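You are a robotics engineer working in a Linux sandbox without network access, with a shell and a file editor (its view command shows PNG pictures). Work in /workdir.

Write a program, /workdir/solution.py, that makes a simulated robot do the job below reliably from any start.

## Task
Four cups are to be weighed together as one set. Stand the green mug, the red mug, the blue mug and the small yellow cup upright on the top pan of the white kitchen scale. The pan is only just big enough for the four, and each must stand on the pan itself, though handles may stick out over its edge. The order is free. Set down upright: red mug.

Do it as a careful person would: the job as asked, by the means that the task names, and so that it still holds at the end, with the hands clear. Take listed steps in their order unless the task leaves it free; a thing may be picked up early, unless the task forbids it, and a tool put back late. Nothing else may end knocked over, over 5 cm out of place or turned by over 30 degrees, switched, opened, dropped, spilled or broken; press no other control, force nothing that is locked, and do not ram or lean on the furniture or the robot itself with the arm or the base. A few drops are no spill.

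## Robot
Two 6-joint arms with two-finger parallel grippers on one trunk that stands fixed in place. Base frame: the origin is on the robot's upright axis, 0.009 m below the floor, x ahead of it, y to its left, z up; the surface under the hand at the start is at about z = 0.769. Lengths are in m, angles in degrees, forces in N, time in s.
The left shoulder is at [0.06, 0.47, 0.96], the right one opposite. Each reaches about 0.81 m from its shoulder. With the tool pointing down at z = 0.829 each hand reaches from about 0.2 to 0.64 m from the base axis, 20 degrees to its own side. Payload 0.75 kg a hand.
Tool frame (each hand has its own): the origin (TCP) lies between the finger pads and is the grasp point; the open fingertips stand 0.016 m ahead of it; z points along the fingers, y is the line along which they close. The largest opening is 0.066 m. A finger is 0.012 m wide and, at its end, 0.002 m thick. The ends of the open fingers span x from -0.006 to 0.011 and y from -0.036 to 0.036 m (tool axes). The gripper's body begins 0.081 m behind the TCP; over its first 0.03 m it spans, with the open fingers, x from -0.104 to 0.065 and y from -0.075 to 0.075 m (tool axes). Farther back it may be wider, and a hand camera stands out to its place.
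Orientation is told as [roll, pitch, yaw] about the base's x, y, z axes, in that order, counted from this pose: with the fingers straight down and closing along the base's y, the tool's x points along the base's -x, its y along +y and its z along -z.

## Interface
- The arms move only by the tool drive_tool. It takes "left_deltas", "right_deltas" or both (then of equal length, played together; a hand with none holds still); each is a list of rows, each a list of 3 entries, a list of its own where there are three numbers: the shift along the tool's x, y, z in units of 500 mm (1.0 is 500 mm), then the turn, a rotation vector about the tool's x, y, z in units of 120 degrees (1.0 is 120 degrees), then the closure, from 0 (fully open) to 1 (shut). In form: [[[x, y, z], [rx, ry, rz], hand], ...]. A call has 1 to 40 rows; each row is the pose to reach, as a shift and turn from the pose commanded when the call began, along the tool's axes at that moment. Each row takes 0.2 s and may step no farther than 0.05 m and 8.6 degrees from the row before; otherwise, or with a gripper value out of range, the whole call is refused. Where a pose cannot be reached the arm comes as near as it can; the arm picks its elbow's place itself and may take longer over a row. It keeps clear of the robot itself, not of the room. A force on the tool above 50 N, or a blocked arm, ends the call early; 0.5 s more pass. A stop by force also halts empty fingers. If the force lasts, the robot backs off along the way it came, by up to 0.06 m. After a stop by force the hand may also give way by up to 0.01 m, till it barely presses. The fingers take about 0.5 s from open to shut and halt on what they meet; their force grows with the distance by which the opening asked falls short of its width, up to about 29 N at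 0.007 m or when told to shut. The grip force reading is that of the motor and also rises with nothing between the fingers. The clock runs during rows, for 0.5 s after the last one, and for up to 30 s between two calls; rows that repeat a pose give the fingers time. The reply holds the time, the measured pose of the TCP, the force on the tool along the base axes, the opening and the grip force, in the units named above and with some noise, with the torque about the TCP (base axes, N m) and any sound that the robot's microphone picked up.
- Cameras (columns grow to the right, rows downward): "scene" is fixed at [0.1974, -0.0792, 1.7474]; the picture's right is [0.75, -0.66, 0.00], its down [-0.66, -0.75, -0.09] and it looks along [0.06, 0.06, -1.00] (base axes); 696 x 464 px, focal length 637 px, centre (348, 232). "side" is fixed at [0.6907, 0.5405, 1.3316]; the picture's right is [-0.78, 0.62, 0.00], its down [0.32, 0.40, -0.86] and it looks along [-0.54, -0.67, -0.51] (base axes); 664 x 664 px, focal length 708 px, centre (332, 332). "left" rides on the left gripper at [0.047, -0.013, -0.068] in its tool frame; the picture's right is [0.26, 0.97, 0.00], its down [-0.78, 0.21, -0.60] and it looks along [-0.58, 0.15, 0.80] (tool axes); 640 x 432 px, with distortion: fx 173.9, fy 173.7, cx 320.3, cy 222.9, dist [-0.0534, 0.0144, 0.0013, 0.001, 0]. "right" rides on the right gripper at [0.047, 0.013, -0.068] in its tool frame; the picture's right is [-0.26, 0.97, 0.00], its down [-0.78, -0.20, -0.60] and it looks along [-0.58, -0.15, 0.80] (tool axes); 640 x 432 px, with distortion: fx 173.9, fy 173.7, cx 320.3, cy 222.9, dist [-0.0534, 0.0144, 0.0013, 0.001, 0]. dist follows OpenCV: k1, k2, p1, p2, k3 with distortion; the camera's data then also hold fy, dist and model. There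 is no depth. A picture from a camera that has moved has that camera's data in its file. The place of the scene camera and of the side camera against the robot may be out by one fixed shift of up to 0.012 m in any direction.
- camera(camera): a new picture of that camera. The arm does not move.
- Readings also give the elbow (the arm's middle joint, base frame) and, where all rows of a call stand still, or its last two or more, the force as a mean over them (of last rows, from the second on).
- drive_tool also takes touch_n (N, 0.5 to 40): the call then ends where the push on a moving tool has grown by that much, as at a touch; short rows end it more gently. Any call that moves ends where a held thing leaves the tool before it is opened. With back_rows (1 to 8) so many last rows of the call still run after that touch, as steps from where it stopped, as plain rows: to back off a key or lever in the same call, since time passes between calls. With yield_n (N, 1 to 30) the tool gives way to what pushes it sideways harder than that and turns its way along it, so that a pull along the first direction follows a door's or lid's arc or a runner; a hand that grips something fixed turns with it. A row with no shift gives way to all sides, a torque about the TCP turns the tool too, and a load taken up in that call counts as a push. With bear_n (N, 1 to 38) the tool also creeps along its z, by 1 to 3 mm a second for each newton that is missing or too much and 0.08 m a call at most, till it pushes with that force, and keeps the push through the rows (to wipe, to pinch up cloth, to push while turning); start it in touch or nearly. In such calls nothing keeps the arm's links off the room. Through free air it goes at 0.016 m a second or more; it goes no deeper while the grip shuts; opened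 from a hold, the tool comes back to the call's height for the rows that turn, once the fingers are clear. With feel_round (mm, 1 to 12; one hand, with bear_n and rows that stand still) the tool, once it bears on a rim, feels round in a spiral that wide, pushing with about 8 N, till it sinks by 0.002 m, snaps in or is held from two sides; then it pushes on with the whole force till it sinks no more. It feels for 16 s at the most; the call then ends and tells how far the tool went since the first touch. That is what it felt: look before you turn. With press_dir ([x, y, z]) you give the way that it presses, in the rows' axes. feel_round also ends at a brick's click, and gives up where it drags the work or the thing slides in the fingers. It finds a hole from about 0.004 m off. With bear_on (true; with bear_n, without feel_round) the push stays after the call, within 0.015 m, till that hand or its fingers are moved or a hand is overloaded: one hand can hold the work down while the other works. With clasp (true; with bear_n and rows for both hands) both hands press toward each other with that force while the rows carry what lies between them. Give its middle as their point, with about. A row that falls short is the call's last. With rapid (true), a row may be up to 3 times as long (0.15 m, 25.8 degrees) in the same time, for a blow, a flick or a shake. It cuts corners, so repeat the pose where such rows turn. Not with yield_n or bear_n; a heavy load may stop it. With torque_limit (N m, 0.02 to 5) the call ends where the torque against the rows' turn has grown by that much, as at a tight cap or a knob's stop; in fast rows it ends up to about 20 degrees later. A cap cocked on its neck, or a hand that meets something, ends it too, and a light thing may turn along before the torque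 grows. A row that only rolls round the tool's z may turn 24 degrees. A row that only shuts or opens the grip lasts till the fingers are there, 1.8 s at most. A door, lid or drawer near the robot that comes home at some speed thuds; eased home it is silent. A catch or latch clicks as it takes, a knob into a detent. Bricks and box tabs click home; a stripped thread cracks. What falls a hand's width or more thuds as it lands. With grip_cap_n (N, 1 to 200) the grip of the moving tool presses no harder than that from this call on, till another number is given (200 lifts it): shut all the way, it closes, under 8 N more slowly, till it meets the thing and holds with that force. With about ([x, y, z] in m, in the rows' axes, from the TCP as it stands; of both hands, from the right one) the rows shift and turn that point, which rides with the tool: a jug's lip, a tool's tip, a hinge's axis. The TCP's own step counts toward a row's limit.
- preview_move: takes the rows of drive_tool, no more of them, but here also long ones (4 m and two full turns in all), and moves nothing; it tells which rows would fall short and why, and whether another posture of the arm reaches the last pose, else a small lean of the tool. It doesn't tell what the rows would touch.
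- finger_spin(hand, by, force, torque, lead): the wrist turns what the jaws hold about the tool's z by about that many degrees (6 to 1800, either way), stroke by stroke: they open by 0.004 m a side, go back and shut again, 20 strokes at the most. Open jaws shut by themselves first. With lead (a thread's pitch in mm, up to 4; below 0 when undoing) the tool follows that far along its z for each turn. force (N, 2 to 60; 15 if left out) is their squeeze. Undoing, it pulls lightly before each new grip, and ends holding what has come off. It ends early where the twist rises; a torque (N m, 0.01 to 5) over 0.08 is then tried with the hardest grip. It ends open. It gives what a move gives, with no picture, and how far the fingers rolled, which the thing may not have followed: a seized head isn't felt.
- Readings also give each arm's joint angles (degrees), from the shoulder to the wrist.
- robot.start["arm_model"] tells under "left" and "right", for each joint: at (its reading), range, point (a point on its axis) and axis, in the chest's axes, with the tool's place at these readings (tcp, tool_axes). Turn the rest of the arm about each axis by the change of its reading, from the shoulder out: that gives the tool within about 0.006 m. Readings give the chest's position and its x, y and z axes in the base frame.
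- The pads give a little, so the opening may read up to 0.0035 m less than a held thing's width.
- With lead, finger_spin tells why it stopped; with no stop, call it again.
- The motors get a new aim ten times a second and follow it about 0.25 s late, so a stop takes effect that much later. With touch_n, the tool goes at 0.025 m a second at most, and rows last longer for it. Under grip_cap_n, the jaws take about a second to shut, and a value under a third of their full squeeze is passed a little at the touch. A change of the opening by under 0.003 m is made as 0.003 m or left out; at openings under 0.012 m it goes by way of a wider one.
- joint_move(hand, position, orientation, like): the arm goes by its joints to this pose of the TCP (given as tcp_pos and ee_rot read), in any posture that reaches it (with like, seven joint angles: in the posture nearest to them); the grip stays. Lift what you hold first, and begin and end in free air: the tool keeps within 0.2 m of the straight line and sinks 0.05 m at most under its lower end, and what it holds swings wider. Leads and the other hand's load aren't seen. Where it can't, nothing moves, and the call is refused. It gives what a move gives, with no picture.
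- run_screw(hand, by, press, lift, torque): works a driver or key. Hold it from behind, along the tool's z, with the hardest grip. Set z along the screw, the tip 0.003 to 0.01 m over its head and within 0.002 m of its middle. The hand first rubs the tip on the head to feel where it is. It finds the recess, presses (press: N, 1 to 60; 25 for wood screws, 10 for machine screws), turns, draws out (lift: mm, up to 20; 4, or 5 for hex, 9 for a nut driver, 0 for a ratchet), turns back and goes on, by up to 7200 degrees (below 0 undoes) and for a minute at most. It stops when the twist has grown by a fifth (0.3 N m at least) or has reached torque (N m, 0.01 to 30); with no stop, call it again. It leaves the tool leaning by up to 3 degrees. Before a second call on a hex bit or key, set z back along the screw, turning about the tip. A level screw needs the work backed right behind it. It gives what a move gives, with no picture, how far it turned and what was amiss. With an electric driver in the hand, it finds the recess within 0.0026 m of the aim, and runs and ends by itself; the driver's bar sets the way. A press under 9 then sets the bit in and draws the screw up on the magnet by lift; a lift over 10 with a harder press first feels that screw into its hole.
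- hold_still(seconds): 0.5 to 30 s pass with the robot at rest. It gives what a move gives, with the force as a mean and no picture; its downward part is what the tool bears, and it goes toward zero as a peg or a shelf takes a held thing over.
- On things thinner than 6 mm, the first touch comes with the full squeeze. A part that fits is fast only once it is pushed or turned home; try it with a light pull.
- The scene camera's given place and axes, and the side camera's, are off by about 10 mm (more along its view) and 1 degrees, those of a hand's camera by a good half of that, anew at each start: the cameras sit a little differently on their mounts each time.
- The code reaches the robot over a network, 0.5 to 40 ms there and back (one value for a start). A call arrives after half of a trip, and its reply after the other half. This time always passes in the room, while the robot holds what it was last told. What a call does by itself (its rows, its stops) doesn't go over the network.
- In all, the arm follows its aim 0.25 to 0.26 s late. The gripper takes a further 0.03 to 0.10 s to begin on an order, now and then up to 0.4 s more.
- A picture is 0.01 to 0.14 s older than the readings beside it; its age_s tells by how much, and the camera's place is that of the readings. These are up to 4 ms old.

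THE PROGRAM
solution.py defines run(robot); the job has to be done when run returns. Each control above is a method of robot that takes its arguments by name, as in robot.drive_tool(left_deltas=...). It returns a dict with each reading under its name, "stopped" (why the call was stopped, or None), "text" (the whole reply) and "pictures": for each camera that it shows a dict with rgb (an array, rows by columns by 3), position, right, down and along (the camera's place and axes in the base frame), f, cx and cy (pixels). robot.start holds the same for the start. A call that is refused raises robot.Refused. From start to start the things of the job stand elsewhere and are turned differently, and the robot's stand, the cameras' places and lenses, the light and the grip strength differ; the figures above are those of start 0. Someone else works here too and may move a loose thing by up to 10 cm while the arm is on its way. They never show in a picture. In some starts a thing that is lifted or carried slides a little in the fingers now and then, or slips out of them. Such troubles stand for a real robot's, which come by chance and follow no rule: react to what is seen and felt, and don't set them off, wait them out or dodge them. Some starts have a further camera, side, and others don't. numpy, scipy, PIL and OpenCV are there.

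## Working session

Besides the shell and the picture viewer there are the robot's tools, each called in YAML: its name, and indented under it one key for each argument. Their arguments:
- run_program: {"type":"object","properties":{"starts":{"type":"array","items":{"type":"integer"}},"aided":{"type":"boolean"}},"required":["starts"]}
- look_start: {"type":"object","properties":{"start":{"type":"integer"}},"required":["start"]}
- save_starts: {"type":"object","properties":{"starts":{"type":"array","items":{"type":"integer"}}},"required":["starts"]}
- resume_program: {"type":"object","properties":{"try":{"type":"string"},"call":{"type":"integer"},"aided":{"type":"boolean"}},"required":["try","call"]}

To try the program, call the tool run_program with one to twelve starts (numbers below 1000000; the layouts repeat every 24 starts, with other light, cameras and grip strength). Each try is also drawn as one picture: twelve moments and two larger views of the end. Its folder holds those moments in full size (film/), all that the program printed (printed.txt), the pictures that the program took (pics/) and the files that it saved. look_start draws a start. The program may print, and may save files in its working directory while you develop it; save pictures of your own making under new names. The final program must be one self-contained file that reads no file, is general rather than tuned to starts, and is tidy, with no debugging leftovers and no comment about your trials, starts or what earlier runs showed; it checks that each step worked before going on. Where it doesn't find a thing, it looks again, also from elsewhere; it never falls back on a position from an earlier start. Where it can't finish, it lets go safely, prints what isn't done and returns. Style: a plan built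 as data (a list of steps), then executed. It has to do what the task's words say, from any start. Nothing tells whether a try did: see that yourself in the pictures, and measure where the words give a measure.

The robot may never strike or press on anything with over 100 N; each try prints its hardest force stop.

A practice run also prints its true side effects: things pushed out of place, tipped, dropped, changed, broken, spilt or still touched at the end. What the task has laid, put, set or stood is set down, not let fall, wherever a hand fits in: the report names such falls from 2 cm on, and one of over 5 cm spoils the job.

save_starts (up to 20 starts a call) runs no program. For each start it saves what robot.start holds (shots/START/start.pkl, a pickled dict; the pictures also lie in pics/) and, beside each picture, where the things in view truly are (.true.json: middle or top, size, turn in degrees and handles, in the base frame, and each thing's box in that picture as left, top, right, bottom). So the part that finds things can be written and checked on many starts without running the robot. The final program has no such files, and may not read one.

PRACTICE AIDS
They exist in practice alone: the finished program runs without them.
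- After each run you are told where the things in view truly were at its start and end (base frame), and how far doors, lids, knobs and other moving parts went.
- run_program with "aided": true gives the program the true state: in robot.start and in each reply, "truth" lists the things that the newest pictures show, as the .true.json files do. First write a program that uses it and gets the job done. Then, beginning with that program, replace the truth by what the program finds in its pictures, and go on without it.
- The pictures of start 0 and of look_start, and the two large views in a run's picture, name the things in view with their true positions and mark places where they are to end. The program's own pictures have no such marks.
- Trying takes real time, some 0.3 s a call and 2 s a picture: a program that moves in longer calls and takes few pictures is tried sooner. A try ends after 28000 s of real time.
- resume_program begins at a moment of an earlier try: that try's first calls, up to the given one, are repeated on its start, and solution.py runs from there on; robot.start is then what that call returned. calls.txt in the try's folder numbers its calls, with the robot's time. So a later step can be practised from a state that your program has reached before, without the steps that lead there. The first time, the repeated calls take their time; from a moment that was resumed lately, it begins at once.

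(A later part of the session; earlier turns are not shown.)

```bash
cd /workdir && wc -l src/* && cat dev/build.sh && cat src/70_arm.py
```

```text
  116 src/10_geom.py
   46 src/20_kin.py
  193 src/30_shapes.py
   96 src/40_view.py
  269 src/50_world.py
  265 src/60_find.py
  148 src/70_arm.py
  258 src/80_plan.py
  445 src/90_job.py
 1836 total
#!/bin/bash
cd /workdir
if [ "$1" = final ]; then cat src/[0-9]*.py | grep -v '#DBG' > solution.py; else cat src/[0-9]*.py dev/hook.py > solution.py; fi
python3 -c "import ast;ast.parse(open('/workdir/solution.py').read())"; wc -l solution.py
# ----------------------------------------------------------------------------------------------
# Driving an arm. Its joints stick, so each is aimed past its goal by as much as it will trail.
# ----------------------------------------------------------------------------------------------

ROW_SHIFT, ROW_TURN, ROWS_PER_CALL = 0.045, 8 * DEG, 40
QUICK, CAREFUL, GENTLE = (0.035, 7 * DEG), (0.016, 5 * DEG), (0.004, 1.5 * DEG)     # shift and turn per row
MOST_MISS = (0.03, 5 * DEG)     # shift and turn by which an arm that is not blocked may miss its goal
LEAST_TRAVEL = 0.03 * DEG
LEAST_BEND = 8 * DEG
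FINGER_CLEARANCE = 0.008


def trailing(hand, joints, loaded):
    """How far each joint comes to rest from its aim: after turning up (first row), and after turning down."""
    pose = tool_pose(hand, joints)
    reach = np.linalg.norm((pose[:3, 3] - HAND_LENGTH * pose[:3, 2] - SHOULDER[hand])[:2])
    sag = 1.0 * reach * loaded
    return DEG * np.array([[-0.15, -0.6 + 1.8 * reach + sag, 0.05, -0.17, -0.2, -0.17],
                           [0.15, 5.3 * reach + sag, 0.77, 0.17, 0.2, 0.17]])


def rows_needed(a, b, pace):
    step = inverse(a) @ b
    return max(np.linalg.norm(step[:3, 3]) / pace[0], np.linalg.norm(vector_of(step[:3, :3])) / pace[1])


def eased(count):
    """Shares of a way that start and end slowly."""
    return 0.5 - 0.5 * np.cos(np.pi * np.arange(1, count + 1) / count)


def paced(poses, pace):
    """Poses along a way through these, one for each row at this pace."""
    rows = np.cumsum([0] + [rows_needed(a, b, pace) for a, b in zip(poses, poses[1:])])
    marks = np.interp(rows[-1] * eased(2 + int(1.3 * rows[-1])), rows, range(len(rows)))
    return [blend(poses[int(mark)], poses[int(np.ceil(mark))], mark % 1) for mark in marks]


class Arm:
    def __init__(self, robot, world, hand):
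        self.robot, self.world, self.hand = robot, world, hand
        self.reply = robot.start
        self.aim, self.aim_known = self.joints, False
        self.closure = 0.0
        self.trims = {loaded: np.zeros((2, 6)) for loaded in (False, True)}     # learnt additions to the trailing

    @property
    def joints(self):
        return self.world.read_joints[self.hand]

    @property
    def pose(self):
        return self.world.tool(self.hand)

    @property
    def opening(self):
        return self.reply[self.hand + "_opening"]

    @property
    def loaded(self):
        hold = self.world.hold
        return hold is not None and hold.hand == self.hand and CUPS[hold.cup].is_mug

    def trailing(self, joints):
        return trailing(self.hand, joints, self.loaded) + self.trims[self.loaded]

    def take_reply(self, reply):
        self.reply = reply
        self.world.arm_moved(self.hand, joints_for(self.hand, read_pose(reply, self.hand)))
        why = reply["stopped"] or next((key for key in reply if "out of reach" in key), None)
        if why:
            self.aim, self.aim_known = self.joints - self.trailing(self.joints).mean(0), False
            if "now the measured one" in why:
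                self.aim = self.joints
            if "left the tool" in why and self.world.hold:
                self.world.let_go(0.015)
            raise Trouble(f"the {self.hand} arm stopped: {why}")

    def send(self, aims, **options):
        """Drives through these joint aims, with rows put in where a step would be too long."""
        rows, last = [], self.aim
        for aim in aims:
            parts = 1 + int(rows_needed(tool_pose(self.hand, last), tool_pose(self.hand, aim), (ROW_SHIFT, ROW_TURN)))
            rows += list(np.linspace(last, aim, parts + 1)[1:])
            last = aim
        for first in range(0, len(rows), ROWS_PER_CALL):
            batch, back = rows[first:first + ROWS_PER_CALL], inverse(tool_pose(self.hand, self.aim))
            steps = [back @ tool_pose(self.hand, aim) for aim in batch]
            deltas = [[(step[:3, 3] / 0.5).tolist(), (vector_of(step[:3, :3]) / (120 * DEG)).tolist(), self.closure]
                      for step in steps]
            self.aim = batch[-1]
            self.take_reply(self.robot.drive_tool(**{self.hand + "_deltas": deltas}, **options))

    def follow_joints(self, path, free=True):
        """Goes through these joint readings. In free air, what is missed at the end trims the next moves."""
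        path = np.vstack([self.joints, path])
        moving = np.ptp(path, axis=0) > LEAST_TRAVEL
        falling = (np.diff(path, axis=0) < 0).astype(int)
        falling = np.vstack([falling[0], falling])
        aims = [np.where(moving, joints - self.trailing(joints)[way, range(6)], self.aim)
                for joints, way in zip(path, falling)]
        self.send(aims + aims[-1:])
        miss = self.joints - path[-1]
        if free:
            self.trims[self.loaded][falling[-1], range(6)] += moving * np.clip(0.25 * miss, -0.3 * DEG, 0.3 * DEG)
        if rows_needed(tool_pose(self.hand, self.joints), tool_pose(self.hand, path[-1]), MOST_MISS) > 1:
            self.aim, self.aim_known = self.joints - self.trailing(self.joints).mean(0), False
            raise Trouble(f"the {self.hand} arm did not get where it was sent")

    def readings_for(self, poses):
        """The joint readings at which the tool truly has these poses."""
        return joints_for(self.hand, np.asarray(poses), LEAST_BEND) - self.world[self.hand + " joints"]

    def follow(self, poses, free=True):
        path = self.readings_for(poses)
        if np.abs(np.diff(np.vstack([self.joints, path]), axis=0)).max() > 60 * DEG:
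            raise Trouble(f"the {self.hand} wrist cannot turn that far")
        self.follow_joints(path, free)

    def move(self, goal, pace, free=True):
        """Takes the tool straight to a true pose."""
        start = self.pose
        self.follow([blend(start, goal, share) for share in eased(2 + int(1.5 * rows_needed(start, goal, pace)))], free)

    def swing(self, joints):
        """Goes by the joints to other joint readings; both ends must be high over the table."""
        poses = [tool_pose(self.hand, q) for q in np.linspace(self.joints, joints, 9)]
        count = 2 + int(1.3 * sum(rows_needed(a, b, QUICK) for a, b in zip(poses, poses[1:])))
        self.follow_joints(self.joints + eased(count)[:, None] * (joints - self.joints))

    def regain_aim(self):
        """In free air, makes sure of the pose that the rows count from."""
        if not self.aim_known:
            pose = tool_pose(self.hand, self.aim)
            rot = pose[:3, :3] @ FINGERS_DOWN
            angles = np.array([np.arctan2(rot[2, 1], rot[2, 2]), -np.arcsin(rot[2, 0]), np.arctan2(rot[1, 0], rot[0, 0])])
            self.take_reply(self.robot.joint_move(hand=self.hand, position=pose[:3, 3].tolist(),
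                                                  orientation=(angles / DEG).tolist(),
                                                  like=list(self.reply[self.hand + "_joint angles"])))
            self.aim_known = True

    def set_opening(self, opening, force=200):
        self.closure = float(1 - opening / FULL_OPENING)
        self.send([self.aim] * 3, grip_cap_n=force)

    def ease_grip(self):
        """Opens the fingers only a little, so that a wall which clings to one of them is not dragged far."""
        self.set_opening(min(self.opening + 2 * FINGER_CLEARANCE, FULL_OPENING))
```

```bash
cd /workdir && cat src/90_job.py
```

```text
# ----------------------------------------------------------------------------------------------
# The job
# ----------------------------------------------------------------------------------------------

ACTIONS = ("approach", "grip", "lift", "carry", "set_down", "release", "check")
MOST_PLANS, MOST_LEGS = 14, 4
CLEAR_LEVEL = 0.175         # of the grasp point over the table, where a hand is clear of all cups
STAND_OFF = 0.03            # how far from its corner a carried cup halts for a look
EMPTY_OPENING = 0.0012      # shut fingers read less than this with nothing between them
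SAFE_LEAN = 25 * DEG        # from this lean a cup that is let go still rocks back onto its foot
MOST_SLIDE = 0.009          # a cup that has slid farther in the fingers is set down and gripped anew


@dataclass
class Step:
    action: str
    transfer: Transfer


def make_plan(world, failed):
    """The steps that bring the cups which are not yet on the pan there."""
    return [Step(action, transfer) for transfer in choose_transfers(world, failed) for action in ACTIONS]


def mismatch(a, b, height, weight_of_z=1.0):
    """How far apart two poses put the ends of an upright of this height."""
    ends = [0 * UP, height * UP]
    return np.linalg.norm((apply(a, ends) - apply(b, ends)) * (1, 1, weight_of_z), axis=1).max()


def bearing(hand, point):
    x, y = np.asarray(point)[:2] - SHOULDER[hand][:2]
    return np.arctan2(y, x)


def nearest_hand(point):
    return min(HANDS, key=lambda hand: np.linalg.norm(point - SHOULDER[hand][:2]))


def facing_out(hand, azimuth, distance, height, lean=0.0):
    """Tool pose this far from the shoulder, with the fingers down and the camera looking away from it."""
    at = SHOULDER[hand] * (1, 1, 0) + distance * spokes(np.array(azimuth)) + height * UP
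    return frame(rot_z(azimuth) @ FINGERS_DOWN @ rot_y(-lean), at)


class Job:
    def __init__(self, robot):
        self.robot, self.world = robot, World(robot.start)
        self.arms = {hand: Arm(robot, self.world, hand) for hand in HANDS}
        self.aligned = set()        # hands whose camera has seen the scale
        self.unseen = set()         # things that the latest survey did not find
        self.failed = []            # transfers that were broken off
        self.hold_seen = False      # whether the held cup showed in its hand's latest picture
        for hand in HANDS:
            find_mount(self.world, View(hand, robot.start["pictures"][hand]))
        view = View("scene", robot.start["pictures"]["scene"])
        score, place = find_slab(self.world, view, "scale")
        camera = view.told_pose
        looked_at = camera[:3, 3] + camera[:3, 2] * (TABLE_HEIGHT - camera[2, 3]) / camera[2, 2]
        self.first_guess = np.array(place[:2] if score > SURE_FIND["scale"] else looked_at[:2])

    # Looking

    @property
    def middle(self):
        return self.world["scale"][:2] if "scale" in self.world.found else self.first_guess

    def look(self, camera):
        picture = self.robot.camera(camera=camera)["pictures"][camera]
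        view = View(camera, picture, self.arms[camera].opening if camera in HANDS else FULL_OPENING)
        if camera in HANDS:
            self.world.arm_moved(camera, joints_for(camera, view.told_pose @ inverse(self.world.told_mount[camera])))
        confirmed = take_in(self.world, view)
        if camera in HANDS and "scale" in confirmed:
            self.aligned.add(camera)
        return confirmed

    def look_over(self, hand, point, turn=0.0):
        """Holds a hand's camera high over the table with this point in view, and looks."""
        arm = self.arms[hand]
        distance = np.clip(np.linalg.norm(point - SHOULDER[hand][:2]) - 0.08, 0.27, 0.48)
        pose = facing_out(hand, bearing(hand, point), distance, self.world["table"][0] + 0.23, -12 * DEG)
        self.make_room_for(hand)
        arm.set_opening(FULL_OPENING)
        arm.swing(arm.readings_for(pose @ frame(rot_z(turn))))
        return self.look(hand)

    def search_over(self, point, turn=0.0):
        self.unseen -= self.look_over(nearest_hand(point), point, turn)

    def inspect(self, name):
        """Looks from several sides at where a thing is believed to be, till it shows, and its handle too."""
        for beyond, turn in ((0.1, 0), (0, 70 * DEG), (0, -70 * DEG)):
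            if name in self.unseen | self.world.handle_unseen:
                point = self.world[name][:2]
                self.search_over(point + beyond * unit(point - SHOULDER[nearest_hand(point)][:2]), turn)

    def survey(self):
        """Makes sure of the scale and of every cup: from the scene camera, else from the hands' cameras."""
        for hand in HANDS:
            self.park(hand)
        self.unseen = {"scale", *CUPS} - self.look("scene")
        for name in sorted(self.unseen & self.world.found):
            self.inspect(name)
        ahead = unit(self.middle)
        for along, across in ((-0.12, 0), (-0.15, 0.2), (-0.15, -0.2), (0.05, 0.25), (0.05, -0.25), (0.1, 0)):
            if self.unseen:
                self.search_over(self.middle + along * ahead + across * ahead[::-1] * (-1, 1))
        for name in sorted(self.world.handle_unseen):
            self.inspect(name)
        for hand in HANDS:
            self.park(hand)
        if self.unseen:
            raise Trouble("cannot see: " + ", ".join(sorted(self.unseen)))

    # Keeping the hands out of the way

    def rise(self, hand):
        """Lifts an empty hand, along the faces of its pads, until it is clear of the cups."""
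        arm = self.arms[hand]
        lack, closing = self.world["table"][0] + CLEAR_LEVEL - arm.pose[2, 3], arm.pose[:3, 1]
        if lack > 0.01:
            arm.move(frame(at=lack * (UP - closing[2] * closing)) @ arm.pose, CAREFUL, free=False)
        arm.regain_aim()

    def park(self, hand):
        arm, outward = self.arms[hand], np.sign(SHOULDER[hand][1])
        azimuth = outward * np.clip(outward * bearing(hand, self.middle) + 80 * DEG, 0, 100 * DEG)
        joints = joints_for(hand, facing_out(hand, azimuth, 0.27, 1.1))
        if np.abs(joints - arm.joints).max() > 8 * DEG:
            self.rise(hand)
            arm.swing(joints)

    def make_room_for(self, hand):
        self.park(HANDS[1 - HANDS.index(hand)])

    # Taking a cup

    def grasp_pose(self, transfer):
        """Where the tool has to be to grip the cup, which must still stand as the plan took it to."""
        pose, shape = self.world.pose(transfer.cup), CUPS[transfer.cup]
        turn = wrap(yaw_of(pose) - yaw_of(transfer.source))
        if mismatch(pose, transfer.source, shape.height, 0.0) > 0.025 or shape.is_mug and abs(turn) > 15 * DEG:
            raise Trouble(f"the {transfer.cup} cup does not stand as it did")
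        return pose @ frame(rot_z(-turn)) @ transfer.grasp

    def see_cup(self, transfer):
        if transfer.cup not in self.look(transfer.hand):
            raise Trouble(f"the {transfer.hand} hand does not see the {transfer.cup} cup")

    def bring_hand(self, transfer, height, tolerance, pace):
        """Steers the open hand by its camera to this height over the grasp."""
        arm = self.arms[transfer.hand]
        for _ in range(4):
            arm.move(raised(self.grasp_pose(transfer), height), pace)
            self.see_cup(transfer)
            off = mismatch(arm.pose, raised(self.grasp_pose(transfer), height), 0.016)
            if off < tolerance:
                return
        if off > 0.006:
            raise Trouble(f"the {transfer.hand} hand does not settle at the {transfer.cup} cup")

    def approach(self, transfer):
        hand, arm = transfer.hand, self.arms[transfer.hand]
        self.make_room_for(hand)
        if hand not in self.aligned and "scale" not in self.look_over(hand, self.middle):
            raise Trouble(f"the {hand} hand does not see the scale")
        pose = self.grasp_pose(transfer)
        arm.swing(arm.readings_for(raised(pose, self.world["table"][0] + CLEAR_LEVEL - pose[2, 3])))
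        self.look(hand)
        arm.set_opening(GRASP_OPENING)
        self.bring_hand(transfer, CUPS[transfer.cup].grip_depth + FINGER_Z[-1] + 0.015, 0.005, CAREFUL)

    def grip(self, transfer):
        arm = self.arms[transfer.hand]
        self.bring_hand(transfer, 0.0, 0.002, CAREFUL)
        arm.set_opening(0.0, CUPS[transfer.cup].grip_force)
        if arm.opening > CUPS[transfer.cup].wall + 0.008:
            raise Trouble(f"the fingers did not shut on the wall of the {transfer.cup} cup")
        self.world.take_hold(transfer.cup, transfer.hand)
        self.check_hold()

    # Holding a cup

    @property
    def held_pose(self):
        return self.world.pose(self.world.hold.cup)

    @property
    def grasp(self):
        """The tool's pose in the held cup's frame."""
        return inverse(self.held_pose) @ self.world.tool(self.world.hold.hand)

    @property
    def carrier(self):
        return self.arms[self.world.hold.hand]

    @property
    def has_slid(self):
        shape = CUPS[self.world.hold.cup]
        return self.grasp[2, 3] > shape.height - shape.grip_depth + MOST_SLIDE

    @property
    def dangles(self):
        bite = CUPS[self.world.hold.cup].height - apply(self.grasp, FINGERTIPS)[2]
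        return bite < 0.01 and tilt_of(self.held_pose) > 12 * DEG

    def check_hold(self):
        """Makes sure that the cup's wall is still between the fingers: by sight, else by their opening."""
        cup, hand = self.world.hold.cup, self.world.hold.hand
        seen = cup in self.look(hand) or cup in self.look(hand)
        x, y, z = apply(self.grasp, FINGERTIPS)
        self.hold_seen = seen and z < CUPS[cup].height and abs(np.hypot(x, y) - CUPS[cup].radius_at(z)) < 0.012
        if not self.hold_seen and self.carrier.opening < EMPTY_OPENING:
            self.world.let_go(0.015)
            raise Trouble(f"the {cup} cup is no longer in the hand")

    def insist_on_hold(self, firm=True):
        """Lets the work go on only with a cup that shows in the hand and follows it."""
        if self.dangles or firm and self.has_slid:
            raise Trouble(f"the {self.world.hold.cup} cup has slid in the fingers")
        if not self.hold_seen:
            raise Trouble(f"the {self.world.hold.cup} cup cannot be made out in the hand")

    def move_cup(self, pose, pace, free=True):
        self.carrier.move(pose @ self.grasp, pace, free)
        self.check_hold()

    def at_level(self, pose, level):
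        """A cup's pose, set upright with its foot this far over the table."""
        return flat_frame(*pose[:2, 3], self.world["table"][0] + level, yaw_of(pose))

    def clear_of_others(self, pose):
        """A place for the held cup, shifted as far as the other cups need."""
        cup, pose = self.world.hold.cup, pose.copy()
        for other in 3 * [other for other in CUPS if other != cup]:
            away = (pose - self.world.pose(other))[:2, 3]
            pose[:2, 3] += unit(away) * max(0, spacing(cup, other) + 0.8 * CUP_GAP - np.linalg.norm(away))
        return pose

    def can_reach(self, pose, most_turn=np.inf):
        """Whether the arm can give the cup this pose, as it now sits in the fingers, turning no joint farther."""
        joints = joints_for(self.world.hold.hand, pose @ self.grasp)
        return joint_room(joints) > LEAST_ROOM and np.abs(joints - self.carrier.joints).max() < most_turn

    def spot(self, transfer):
        pose = self.clear_of_others(corner_pose(self.world, transfer.corner, transfer.yaw))
        if not in_corner(self.world, pose, transfer.corner):
            raise Trouble(f"the place for the {transfer.cup} cup is not free")
        if not self.can_reach(pose):
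            raise Trouble(f"the {transfer.cup} cup does not reach its place as it sits in the fingers")
        return pose

    def bring_cup(self, transfer, height, tolerance):
        """Steers the held cup by the hand's camera to this height over its spot."""
        for _ in range(5):
            self.move_cup(raised(self.spot(transfer), height), GENTLE)
            self.insist_on_hold(firm=False)
            if "scale" in self.world.missing:
                raise Trouble("the scale is not where it was")
            off = mismatch(self.held_pose, raised(self.spot(transfer), height), CUPS[transfer.cup].height, 0.5)
            if off < tolerance:
                return
        if off > EDGE_TOLERANCE:
            raise Trouble(f"the {transfer.cup} cup does not settle over its place")

    def lift(self, transfer):
        self.move_cup(self.at_level(self.held_pose, CARRY_LEVEL), CAREFUL)
        self.insist_on_hold()

    def next_leg(self, way):
        """The part of a way up to the next halt for a look: before the scale's edge, or before the end."""
        gone = np.cumsum(np.linalg.norm(np.diff(way[:, :3, 3], axis=0, prepend=way[:1, :3, 3]), axis=1))
        near_plate = off_edge(self.world, "scale", way) < MUG.top_radius + 0.008
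        halts = gone > gone[-1] - STAND_OFF
        if (gone[~near_plate] > STAND_OFF).any() and not near_plate[0]:
            halts |= near_plate
        return way[:np.argmax(halts)]

    def way_to(self, goal):
        """The level and the way for the held cup; low, unless other cups bar the way."""
        hold = self.world.hold
        load, *obstacles = standing(self.world, sorted(CUPS, key=lambda cup: cup != hold.cup))
        for level in (CARRY_LEVEL, HIGH_LEVEL):
            way, clear = find_way(load, hold.hand, self.grasp, self.at_level(goal, level), obstacles)
            if clear:
                break
        if way is None:
            raise Trouble(f"the {hold.hand} arm cannot take the {hold.cup} cup to its place")
        return level, way

    def go_one_leg(self, goal):
        """Carries the held cup toward a goal as far as the next halt. Gives the level that it went at."""
        level, way = self.way_to(goal)
        if abs(self.held_pose[2, 3] - way[0, 2, 3]) > 0.008:
            self.move_cup(way[0], CAREFUL)
        leg = self.next_leg(way)
        if len(leg) > 1:
            self.carrier.follow(paced([self.carrier.pose, *(leg @ self.grasp)], CAREFUL))
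            self.check_hold()
        return level

    def is_near(self, goal):
        return level_distance(self.held_pose, goal) < 1.8 * STAND_OFF

    def carry(self, transfer):
        self.look("scene")
        for _ in range(MOST_LEGS):
            spot = self.spot(transfer)
            level = self.go_one_leg(spot)
            self.insist_on_hold(firm=not self.is_near(spot))
            if self.is_near(spot):
                for height in np.arange(level - PLATE_TOP - 0.008, 0.012, -0.03):
                    self.bring_cup(transfer, height, 0.004)
                return
        raise Trouble(f"the {transfer.cup} cup does not get to its place")

    def foot_gap(self, pose):
        """Height of the held cup's lowest point, in this pose, over what is under it."""
        ground = self.world["table"][0] + self.world.ground_at(pose[:2, 3])
        return pose[2, 3] - CUPS[self.world.hold.cup].base_radius * np.sin(tilt_of(pose)) - ground

    def touch_down(self):
        """Lowers the held cup until its foot bears."""
        for _ in range(4):
            before = self.foot_gap(self.held_pose)
            self.move_cup(raised(self.held_pose, -max(before, 0) - 0.002), GENTLE, free=False)
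            gap = self.foot_gap(self.held_pose)
            if gap < 0.0015 or before - 0.001 < gap < 0.004:
                return
        if gap > 0.012:
            raise Trouble(f"the {self.world.hold.cup} cup does not come down")

    def set_down(self, transfer):
        self.bring_cup(transfer, 0.008, 0.0018)
        self.touch_down()

    def release(self, transfer):
        self.carrier.ease_grip()
        self.world.let_go(0.003)
        self.look(transfer.hand)
        self.rise(transfer.hand)
        self.look(transfer.hand)

    def check(self, transfer):
        self.survey()
        if corners_taken(self.world).get(transfer.cup) != transfer.corner:
            raise Trouble(f"the {transfer.cup} cup does not stand in its corner")

    # The plan as a whole

    def execute(self, plan):
        for step in plan:
            try:
                getattr(self, step.action)(step.transfer)
            except (Trouble, self.robot.Refused):
                self.failed.append(step.transfer)
                raise

    def can_rest_at(self, pose):
        """Whether the held cup would stand on even ground here, clear of the other cups and the tare button.
        The table is only known to go on as far from the mat as the cup has stood."""
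        world, cup = self.world, self.world.hold.cup
        outside = off_edge(world, "scale", pose)
        even = outside > MUG.top_radius + (0.002 if self.has_slid else 0.02) or outside < -0.03
        strays = off_edge(world, "mat", pose) > max(off_edge(world, "mat", self.failed[-1].source), 0) + 0.015
        points = np.vstack([cup_points(CUPS[cup]), apply(self.grasp, hand_points(GRASP_OPENING))])
        button = world.pose("scale") @ flat_frame(*TARE_BUTTON, 0, 0)
        return (even and not (strays and "mat" in world.found) and level_distance(pose, button) > 0.055
                and clearance(apply(pose, points), standing(world, set(CUPS) - {cup})) > 0)

    def resting_place(self):
        """Where to set the held cup down: where it is or close by, as upright as the hand gets it, else at its source."""
        shifts = [0 * UP, *(distance * way for distance in (0.01, 0.02, 0.04, 0.06) for way in spokes(around(12)))]
        for share_of_lean, shift in itertools.product((0, 0.25, 0.5), shifts):
            leaning = frame(at=shift) @ self.held_pose
            pose = blend(self.at_level(leaning, 0.0), leaning, share_of_lean)
            pose = raised(pose, -self.foot_gap(pose))
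            if self.can_reach(pose, 80 * DEG) and self.can_rest_at(pose):
                return pose
        return self.clear_of_others(self.failed[-1].source)

    def bring_to_rest(self):
        """Takes the held cup close over a place where it can stand."""
        goal = self.resting_place()
        distance = level_distance(goal, self.held_pose)
        if distance > 0.025 or (self.held_pose - goal)[2, 3] < -0.006:
            for _ in range(MOST_LEGS):
                self.go_one_leg(goal)
                if self.is_near(goal):
                    break
        if distance > 0.005:
            self.move_cup(raised(goal, max((self.held_pose - goal)[2, 3], 0.006)), GENTLE)
        if self.foot_gap(self.held_pose) > 0.012 or tilt_of(self.held_pose) > 2 * DEG:
            self.move_cup(raised(goal, 0.006), GENTLE)

    def put_aside(self):
        """Sets down a cup that is still held after trouble. One that dangles is not lifted, but rocked onto its foot."""
        if self.world.hold:
            self.check_hold()
            if self.dangles:
                self.move_cup(self.resting_place(), GENTLE, free=False)
            else:
                self.bring_to_rest()
            if tilt_of(self.held_pose) > SAFE_LEAN:
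                raise Trouble(f"the {self.world.hold.cup} cup leans too far to be let go")
            self.put_down_here()

    def put_down_here(self):
        if self.world.hold:
            self.touch_down()
            self.release(self.failed[-1])

    def clear_hands(self):
        for hand, arm in self.arms.items():
            if arm.closure == 1:
                arm.ease_grip()
            self.rise(hand)
            self.park(hand)

    def give_up(self):
        """Lets go as safely as it still can, and tells what is not done."""
        for measure in (self.put_aside, self.put_down_here, self.clear_hands):
            try:
                measure()
            except (Trouble, self.robot.Refused) as trouble:
                print("While letting go:", trouble)
        undone = set(CUPS) - (set(corners_taken(self.world)) - self.unseen)
        print("Not done. Not seen standing on the pan:", ", ".join(sorted(undone or CUPS)))


def run(robot):
    job = Job(robot)
    for _ in range(MOST_PLANS):
        try:
            job.put_aside()
            job.clear_hands()
            job.survey()
            job.execute(make_plan(job.world, job.failed))
            if len(corners_taken(job.world)) == len(CUPS):
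                print("All four cups stand on the pan.")
                return
        except (Trouble, robot.Refused) as trouble:
            print("Planning anew:", trouble)
    job.give_up()
```

```bash
cd /workdir && cat src/10_geom.py src/20_kin.py src/60_find.py
```

```text
import itertools
from dataclasses import dataclass, replace

import cv2
import numpy as np

DEG = np.pi / 180
HANDS = ("left", "right")


class Trouble(Exception):
    """A step did not work out; the message says why."""


# ----------------------------------------------------------------------------------------------
# Geometry
# ----------------------------------------------------------------------------------------------

def rot_x(a):
    c, s = np.cos(a), np.sin(a)
    return np.array([[1, 0, 0], [0, c, -s], [0, s, c]])


def rot_y(a):
    c, s = np.cos(a), np.sin(a)
    return np.array([[c, 0, s], [0, 1, 0], [-s, 0, c]])


def rot_z(a):
    c, s = np.cos(a), np.sin(a)
    return np.array([[c, -s, 0], [s, c, 0], [0, 0, 1]])


def rot_of(vector):
    return cv2.Rodrigues(np.array(vector, float))[0]


def vector_of(rot):
    """Rotation vector of a rotation matrix."""
    skew = np.array([rot[2, 1] - rot[1, 2], rot[0, 2] - rot[2, 0], rot[1, 0] - rot[0, 1]]) / 2
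    sine, cosine = np.linalg.norm(skew), (np.trace(rot) - 1) / 2
    if cosine < -0.9:
        return cv2.Rodrigues(np.array(rot, float))[0].ravel()
    return skew * np.arctan2(sine, cosine) / max(sine, 1e-12)


def frame(rot=np.eye(3), at=(0, 0, 0)):
    pose = np.eye(4)
    pose[:3, :3], pose[:3, 3] = rot, at
    return pose


def flat_frame(x, y, z, yaw):
    return frame(rot_z(yaw), (x, y, z))


def nudge(six):
    """Pose made of a shift and a rotation vector."""
    return frame(rot_of(six[3:]), six[:3])


def inverse(pose):
    return frame(pose[:3, :3].T, -pose[:3, :3].T @ pose[:3, 3])


def apply(pose, points):
    return np.asarray(points) @ pose[:3, :3].T + pose[:3, 3]


def raised(pose, dz):
    return frame(at=(0, 0, dz)) @ pose


def level_distance(a, b):
    return np.linalg.norm((a - b)[:2, 3])


def blend(a, b, share):
    turn = vector_of(b[:3, :3] @ a[:3, :3].T)
    return frame(rot_of(share * turn) @ a[:3, :3], a[:3, 3] + share * (b[:3, 3] - a[:3, 3]))


def yaw_of(pose):
    return np.arctan2(pose[1, 0] - pose[0, 1], pose[0, 0] + pose[1, 1])


def tilt_of(pose):
    return np.arccos(np.clip(pose[2, 2], -1, 1))


def wrap(angle):
    return (angle + np.pi) % (2 * np.pi) - np.pi


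def unit(v):
    return v / np.maximum(np.linalg.norm(v, axis=-1, keepdims=True), 1e-12)


def box_gap(box, points):
    """How far points lie outside a box that is given by two corners; below zero they are in it."""
    out = np.maximum(box[0] - points, points - box[1])
    return np.linalg.norm(np.maximum(out, 0), axis=-1) + np.minimum(out.max(-1), 0)


def spokes(angles):
    """Level unit vectors at these azimuths."""
    return np.stack([np.cos(angles), np.sin(angles), np.zeros_like(angles)], -1)


def around(count):
    return np.arange(count) * 2 * np.pi / count


UP = np.array([0.0, 0.0, 1.0])
FINGERS_DOWN = np.diag([-1.0, 1.0, -1.0])

# ----------------------------------------------------------------------------------------------
# The arms. Joints are counted as [swing, shoulder, elbow, roll, wrist, spin], alike for both.
# ----------------------------------------------------------------------------------------------

SHOULDER = {"left": np.array([0.06, 0.47, 0.96]), "right": np.array([0.06, -0.47, 0.96])}
UPPER_ARM, UPPER_ARM_BEND = np.hypot(0.3, 0.06), np.arctan2(0.06, 0.3)
FOREARM, HAND_LENGTH = 0.3, 0.2
JOINT_LOW = np.array([-170, -95, 22, -80, 15, -168]) * DEG
JOINT_HIGH = np.array([170, 66, 160, 80, 121, 168]) * DEG
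FULL_OPENING = 0.066


def tool_pose(hand, q):
    rot = rot_z(q[0]) @ rot_y(q[1] + UPPER_ARM_BEND)
    at = SHOULDER[hand] + UPPER_ARM * rot[:, 2]
    rot = rot @ rot_y(q[2] - UPPER_ARM_BEND)
    at = at + FOREARM * rot[:, 2]
    rot = rot @ rot_z(q[3]) @ rot_y(q[4]) @ rot_z(q[5])
    return frame(rot, at + HAND_LENGTH * rot[:, 2])


def joints_for(hand, pose, least_bend=0.0):
    """Joint angles for a tool pose or a stack of them. Out of reach, the arm stretches toward it."""
    wrist = pose[..., :3, 3] - HAND_LENGTH * pose[..., :3, 2] - SHOULDER[hand]
    swing = np.arctan2(wrist[..., 1], wrist[..., 0])
    out = np.hypot(wrist[..., 0], wrist[..., 1])
    span = (wrist ** 2).sum(-1) - UPPER_ARM ** 2 - FOREARM ** 2
    bend = np.arccos(np.clip(span / (2 * UPPER_ARM * FOREARM), -1, np.cos(least_bend)))
    upper = np.arctan2(out, wrist[..., 2]) - np.arctan2(FOREARM * np.sin(bend), UPPER_ARM + FOREARM * np.cos(bend))
    ahead, aside = spokes(swing), spokes(swing + np.pi / 2)
    sine, cosine = np.sin(upper + bend)[..., None], np.cos(upper + bend)[..., None]
    rot = np.stack([cosine * ahead - sine * UP, aside, sine * ahead + cosine * UP], -2) @ pose[..., :3, :3]
    return np.stack([swing, upper - UPPER_ARM_BEND, bend + UPPER_ARM_BEND,
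                     np.arctan2(rot[..., 1, 2], rot[..., 0, 2]), np.arccos(np.clip(rot[..., 2, 2], -1, 1)),
                     np.arctan2(rot[..., 2, 1], -rot[..., 2, 0])], -1)


def joint_room(q):
    """Least distance of any joint from its limits; below zero the pose is out of reach."""
    return np.minimum(q - JOINT_LOW, JOINT_HIGH - q).min(-1)


def read_pose(reply, hand):
    roll, pitch, yaw = np.array(reply[hand + "_ee_rot"]) * DEG
    return frame(rot_z(yaw) @ rot_y(pitch) @ rot_x(roll) @ FINGERS_DOWN, reply[hand + "_tcp_pos"])

# ----------------------------------------------------------------------------------------------
# Finding things whose place is not known, or no longer
# ----------------------------------------------------------------------------------------------

SURE_FIND = {"mat": 0.25, "scale": 0.45, **{name: 0.5 for name in CUPS}}     # least score of a find
CLEAR_HANDLE = 0.35                                                          # least score of a handle
SEARCH_RADIUS = 0.6                                                          # around the point looked at
# How many points of its outline, and what share of those in view, have to fit before a thing gets a new place.
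PROOF = {"mat": (40, 0.55), "scale": (80, 0.8), **{name: (40, 0.62) for name in CUPS}}


class Overhead:
    """A colour map of a view, redrawn as seen from straight above for things at one height."""

    def __init__(self, world, view, kind, height, cell):
        self.cell, self.clear_drop = cell, min(CLEAR_DROP[kind], 0.25)
        camera = world.eye(view)
        self.eye = camera[:3, 3] - height * UP
        radius = np.clip(0.1 + 1.5 * self.eye[2], 0.1, SEARCH_RADIUS)
        self.corner = camera[:2, 3] + self.eye[2] / max(-camera[2, 2], 0.7) * camera[:2, 2] - radius
        steps = np.arange(0, 2 * radius, cell)
        self.places = self.corner + np.stack(np.meshgrid(steps, steps), -1)
        pixels = view.pixels(apply(inverse(camera), np.dstack([self.places, np.full(self.places.shape[:2], height)])))
        self.image = np.where(view.holds(pixels, 1), view.sample(view.maps[kind], pixels), np.float32(np.nan))

    def level(self, points):
        return View.sample(self.image, (points - self.corner) / self.cell) / self.clear_drop

    def drop(self, inside, outside):
        """How clearly (0 to 1) the map drops from these points to those."""
        return np.nan_to_num(np.clip(self.level(inside) - self.level(outside), 0, 1))


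def peaks(scores, count):
    """Indices of the highest local maxima of an array."""
    tops = np.argwhere(scores >= cv2.dilate(scores, np.ones((9, 9), np.uint8)))
    return [tuple(top) for top in tops[np.argsort(-scores[tuple(tops.T)])[:count]]]


def shown(world, view, kind, points):
    """How clearly (0 to 1) a colour shows at a two-dimensional array of points in the base frame."""
    pixels = view.pixels(apply(inverse(world.eye(view)), points))
    return np.clip(view.sample(view.maps[kind], pixels) / CLEAR_DROP[kind], 0, 1) * view.holds(pixels, 1)


def find_handle(world, view, name, base):
    """The azimuth of the handle of a mug that stands at this point, and how clearly (0 to 1) it shows."""
    eye = world.eye(view)[:3, 3] - base
    yaws = around(120)
    bars = np.array([HANDLE @ rot_z(yaw).T for yaw in yaws])
    across = 0.012 * unit(np.cross(np.gradient(bars, axis=1), bars - eye))
    free = ~behind_body(MUG, eye, (eye + 3 * (bars - eye)).reshape(-1, 3), 0.003).reshape(len(yaws), -1)
    middle, left, right = (shown(world, view, name, base + bars + side * across) for side in (0, 1, -1))
    scores = ((1.5 * middle - 0.4 * (left + right) - 0.5) * free).sum(1) / np.maximum(free.sum(1), 4)
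    scores = sum((3 - abs(k)) * np.roll(scores, k) for k in range(-2, 3)) / 9
    return yaws[np.argmax(scores)], max(scores.max(), 0)


def wall_colour(world, view, name, base):
    """How clearly (0 to 1) a colour shows on the side that a mug at this point turns to the camera."""
    eye = world.eye(view)[:3, 3] - base
    radial = spokes(np.arctan2(eye[1], eye[0]) + np.linspace(-1, 1, 11))
    wall = np.array([base + (MUG.radius_at(z) + 0.001) * radial + z * UP for z in (0.02, 0.05, 0.08)])
    return shown(world, view, name, wall).max(0).mean()


def find_rims(world, view, shape, kind, level):
    """The likeliest places of a round vessel that stands at this height, as pairs of score and base point."""
    plan = Overhead(world, view, kind, level + shape.height, 0.0022)
    places = plan.places
    shrink = shape.height / (max(plan.eye[2], 0.02) + shape.height)
    to_foot, foot_radius = shrink * (plan.eye[:2] - places), (1 - shrink) * shape.base_radius
    scores = np.zeros(places.shape[:2], np.float32)
    for normal in spokes(around(20))[:, :2]:
        outline = places + (shape.top_radius - shape.wall / 2) * normal
        if kind != "white":
            foot_shows = (to_foot @ normal + foot_radius > shape.top_radius)[..., None]
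            outline = np.where(foot_shows, places + to_foot + foot_radius * normal, outline)
        scores += np.max([plan.drop(outline - gap * normal, outline + 0.0028 * normal) for gap in (0.001, 0.003)], 0) / 20
    return [(scores[peak], np.append(places[peak], level)) for peak in peaks(scores, 30)]


def find_cup(world, view, name, ground):
    """The best place for a cup on ground of this height, as score and [x, y, yaw]."""
    shape, finds = CUPS[name], []
    for score, base in find_rims(world, view, shape, "white" if shape.is_mug else name, world["table"][0] + ground):
        yaw = 0.0
        if shape.is_mug:
            inside = base + 0.025 * spokes(around(12))[None] + shape.height * UP
            score *= 1 - shown(world, view, "mat", inside).mean()
            handles = {mug: find_handle(world, view, mug, base) for mug in MUGS}
            colours = {mug: wall_colour(world, view, mug, base) + handles[mug][1] for mug in handles}
            score *= min(1, colours[name] / 0.6) * (colours[name] == max(colours.values()))
            yaw = handles[name][0]
        finds.append((score, [*base[:2], yaw]))
    return max(finds)


def find_slab(world, view, name):
    """The best place for the scale or the mat, as score and [x, y, yaw]."""
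    kind, top, half, corner, gap = (("white", PLATE_TOP, PLATE_HALF, PLATE_CORNER, 0.007) if name == "scale"
                                    else ("mat", MAT_TOP, MAT_HALF, MAT_CORNER, 0.014))
    plan = Overhead(world, view, kind, world["table"][0] + top, 0.003)
    places = plan.places[::3, ::3]
    points, normals = rounded_rectangle(half, corner, half[0] / 2.5)
    finds = []
    for yaw in np.arange(0, np.pi, 3 * DEG):
        turn, scores = rot_z(yaw)[:2], 0
        for point, normal in zip(points, normals):
            inside, outside = (places + turn @ (point + side * gap * normal) for side in (-1, 1))
            scores = scores + plan.drop(inside, outside) / len(points)
            if name == "mat":
                scores = scores - (plan.level(outside) > 0.5) / len(points)
        peak = np.unravel_index(np.argmax(scores), scores.shape)
        finds.append((scores[peak], [*places[peak], yaw]))
    return max(finds)


def face_scale(world, view):
    """Turns the scale's frame so that the tare button lies where it belongs. False if the button doesn't show."""
    rings = np.array([radius * spokes(around(12)) for radius in (0.004, 0.007, 0.015)]) + PLATE_TOP * UP
    contrasts = []
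    for side in (1, -1):
        points = rings + np.append(side * TARE_BUTTON, 0)
        level = view.sample(view.maps["dark"], view.pixels(apply(inverse(world.eye(view)) @ world.pose("scale"), points)))
        contrasts.append(level[:2].mean() - np.percentile(level[2], 75))
    if contrasts[1] > contrasts[0]:
        world["scale"][2] += np.pi
    return max(contrasts) > 0.15


def search(world, view, name):
    """Looks for a thing all over the view; a good find becomes the belief, with room to be refined."""
    if name in CUPS:
        score, place = find_cup(world, view, name, 0.0)
        if world.ground_at(place[:2]) == PLATE_TOP:
            score, place = find_cup(world, view, name, PLATE_TOP)
    else:
        score, place = find_slab(world, view, name)
    if score < SURE_FIND[name]:
        return False
    if name in CUPS:
        world.ground[name] = world.ground_at(place[:2])
    elif name in world.found:
        place[2] = world[name][2] + wrap(2 * (place[2] - world[name][2])) / 2
    world.reset(name, place, [0.015, 0.015, 3 * DEG])
    world.found.add(name)
    return True


def best_fit(world, view, names, guesses):
    """Fits these things to the view from one first guess after the other, till the fit is good. Gives their support."""
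    before, fits = world.save(), []
    for guess in guesses:
        world.restore(before)
        support = world.refine(view, names, guess)
        fits.append((sum(part.matched for part in support.values()), world.save(), support))
        if all(part.share > 0.75 for name, part in support.items() if name != "mat" and part.expected > 30):
            break
    _, belief, support = max(fits, key=lambda fit: fit[0])
    world.restore(belief)
    return support


def likely_guesses(world, count=3):
    """The belief itself, and pairs of steps away from it that its doubt allows."""
    variances, axes = np.linalg.eigh(world.spread)
    steps = np.random.default_rng(0).standard_normal((count, len(variances))) @ (axes * np.sqrt(np.abs(variances))) @ axes.T
    return [0, *steps, *-steps]


def find_mount(world, view):
    """Finds how a hand's camera sits on its mount, by the open fingers in its picture."""
    along_view = np.eye(len(world.state))[SPAN[view.camera + " mount"]][2]
    best_fit(world, view, set(), np.outer([0, -0.007, 0.007, -0.014, 0.014, -0.021, 0.021], along_view))


def proves(support, name):
    count, share = PROOF[name]
    return name in support and support[name].matched >= count and support[name].share >= share


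def recover_sight(world, view, name):
    """Tries to find a thing again: near its place, then anywhere, and a cup also leaning. Else the belief stays."""
    before, known = world.save(), name in world.found
    for may_lean, anywhere in itertools.product(sorted({False, name in CUPS}), sorted({not known, True})):
        if name in CUPS:
            world.stand_upright(name, may_lean)
        world.loosen(name, NUDGE_DOUBT)
        if not anywhere or search(world, view, name):
            support = best_fit(world, view, {name}, likely_guesses(world, 1 if anywhere else 3))
            if proves(support, name) and (name != "scale" or known or face_scale(world, view)):
                if anywhere and name in MUGS:
                    world.handle_unseen.add(name)
                return True
        world.restore(before)
    return False


def slips(world):
    """Steps of the state by which the held cup may have slid down, or come to dangle from the fingertips."""
    tool, pose, shape = world.tool(world.hold.hand), world.pose(world.hold.cup), CUPS[world.hold.cup]
    tips = apply(tool, FINGERTIPS)
    at_tips = pose @ frame(at=(apply(inverse(pose), tips)[2] + 0.002 - shape.height) * UP)
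    poses = [raised(pose, -0.01), raised(pose, -0.02), at_tips]
    poses += [frame(rot_of(angle * axis), tips) @ frame(at=-tips) @ at_tips
              for angle in (20 * DEG, 40 * DEG) for axis in spokes(around(8))]
    steps = np.zeros((len(poses), len(world.state)))
    for step, slipped in zip(steps, poses):
        change = inverse(tool) @ slipped @ inverse(world.hold.pose)
        step[SPAN["held"]] = np.append(change[:3, 3], vector_of(change[:3, :3])) - world["held"]
    return steps


def fit_held_cup(world, view, names):
    """Fits these things and the held cup, which has either kept its place in the fingers or slid."""
    cup, before = world.hold.cup, world.save()
    support = best_fit(world, view, names | {cup}, likely_guesses(world))
    kept = support.get(cup, Support())
    if kept.share < 0.85:
        belief = world.save()
        world.restore(before)
        world.loosen("held", SLIDE_DOUBT)
        trial = best_fit(world, view, names | {cup}, [*slips(world), *likely_guesses(world, 2)])
        if trial.get(cup, Support()).share > (1 + kept.share) / 2 and trial[cup].confirms:
            return trial
        world.restore(belief)
    return support


def fit_things(world, view, names):
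    if world.hold and world.hold.hand == view.camera:
        return fit_held_cup(world, view, names)
    return best_fit(world, view, names, likely_guesses(world))


def turn_handle(world, view, name):
    """Turns a mug so that its handle lies where it shows. One that has never shown is taken to be on the far side."""
    yaw, clarity = find_handle(world, view, name, np.append(world[name][:2], world.pose(name)[2, 3]))
    if clarity > CLEAR_HANDLE:
        world[name][2] = yaw
        world.handle_unseen.discard(name)
    elif name in world.handle_unseen:
        x, y = world[name][:2] - world.eye(view)[:2, 3]
        world[name][2] = np.arctan2(y, x)


def take_in(world, view):
    """Updates the belief by a picture, searching for what is not where believed. Gives the things that it confirms."""
    world.let_time_pass()
    before = world.save()
    loose = [name for name in THINGS if not world.holds(name) and (name != "mat" or view.camera not in HANDS)]
    names = {name for name in world.found if not world.holds(name)}
    support = fit_things(world, view, names)
    suspects = [name for name in loose if name not in names or support.get(name, Support()).contradicts]
    if names & set(suspects):
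        world.restore(before)
        support = fit_things(world, view, names - set(suspects))
    confirmed = {name for name in THINGS if support.get(name, Support()).confirms}
    confirmed |= {name for name in suspects if recover_sight(world, view, name)}
    for name in confirmed & MUGS & set(loose):
        turn_handle(world, view, name)
    world.missing = set(suspects) - confirmed
    return confirmed
```

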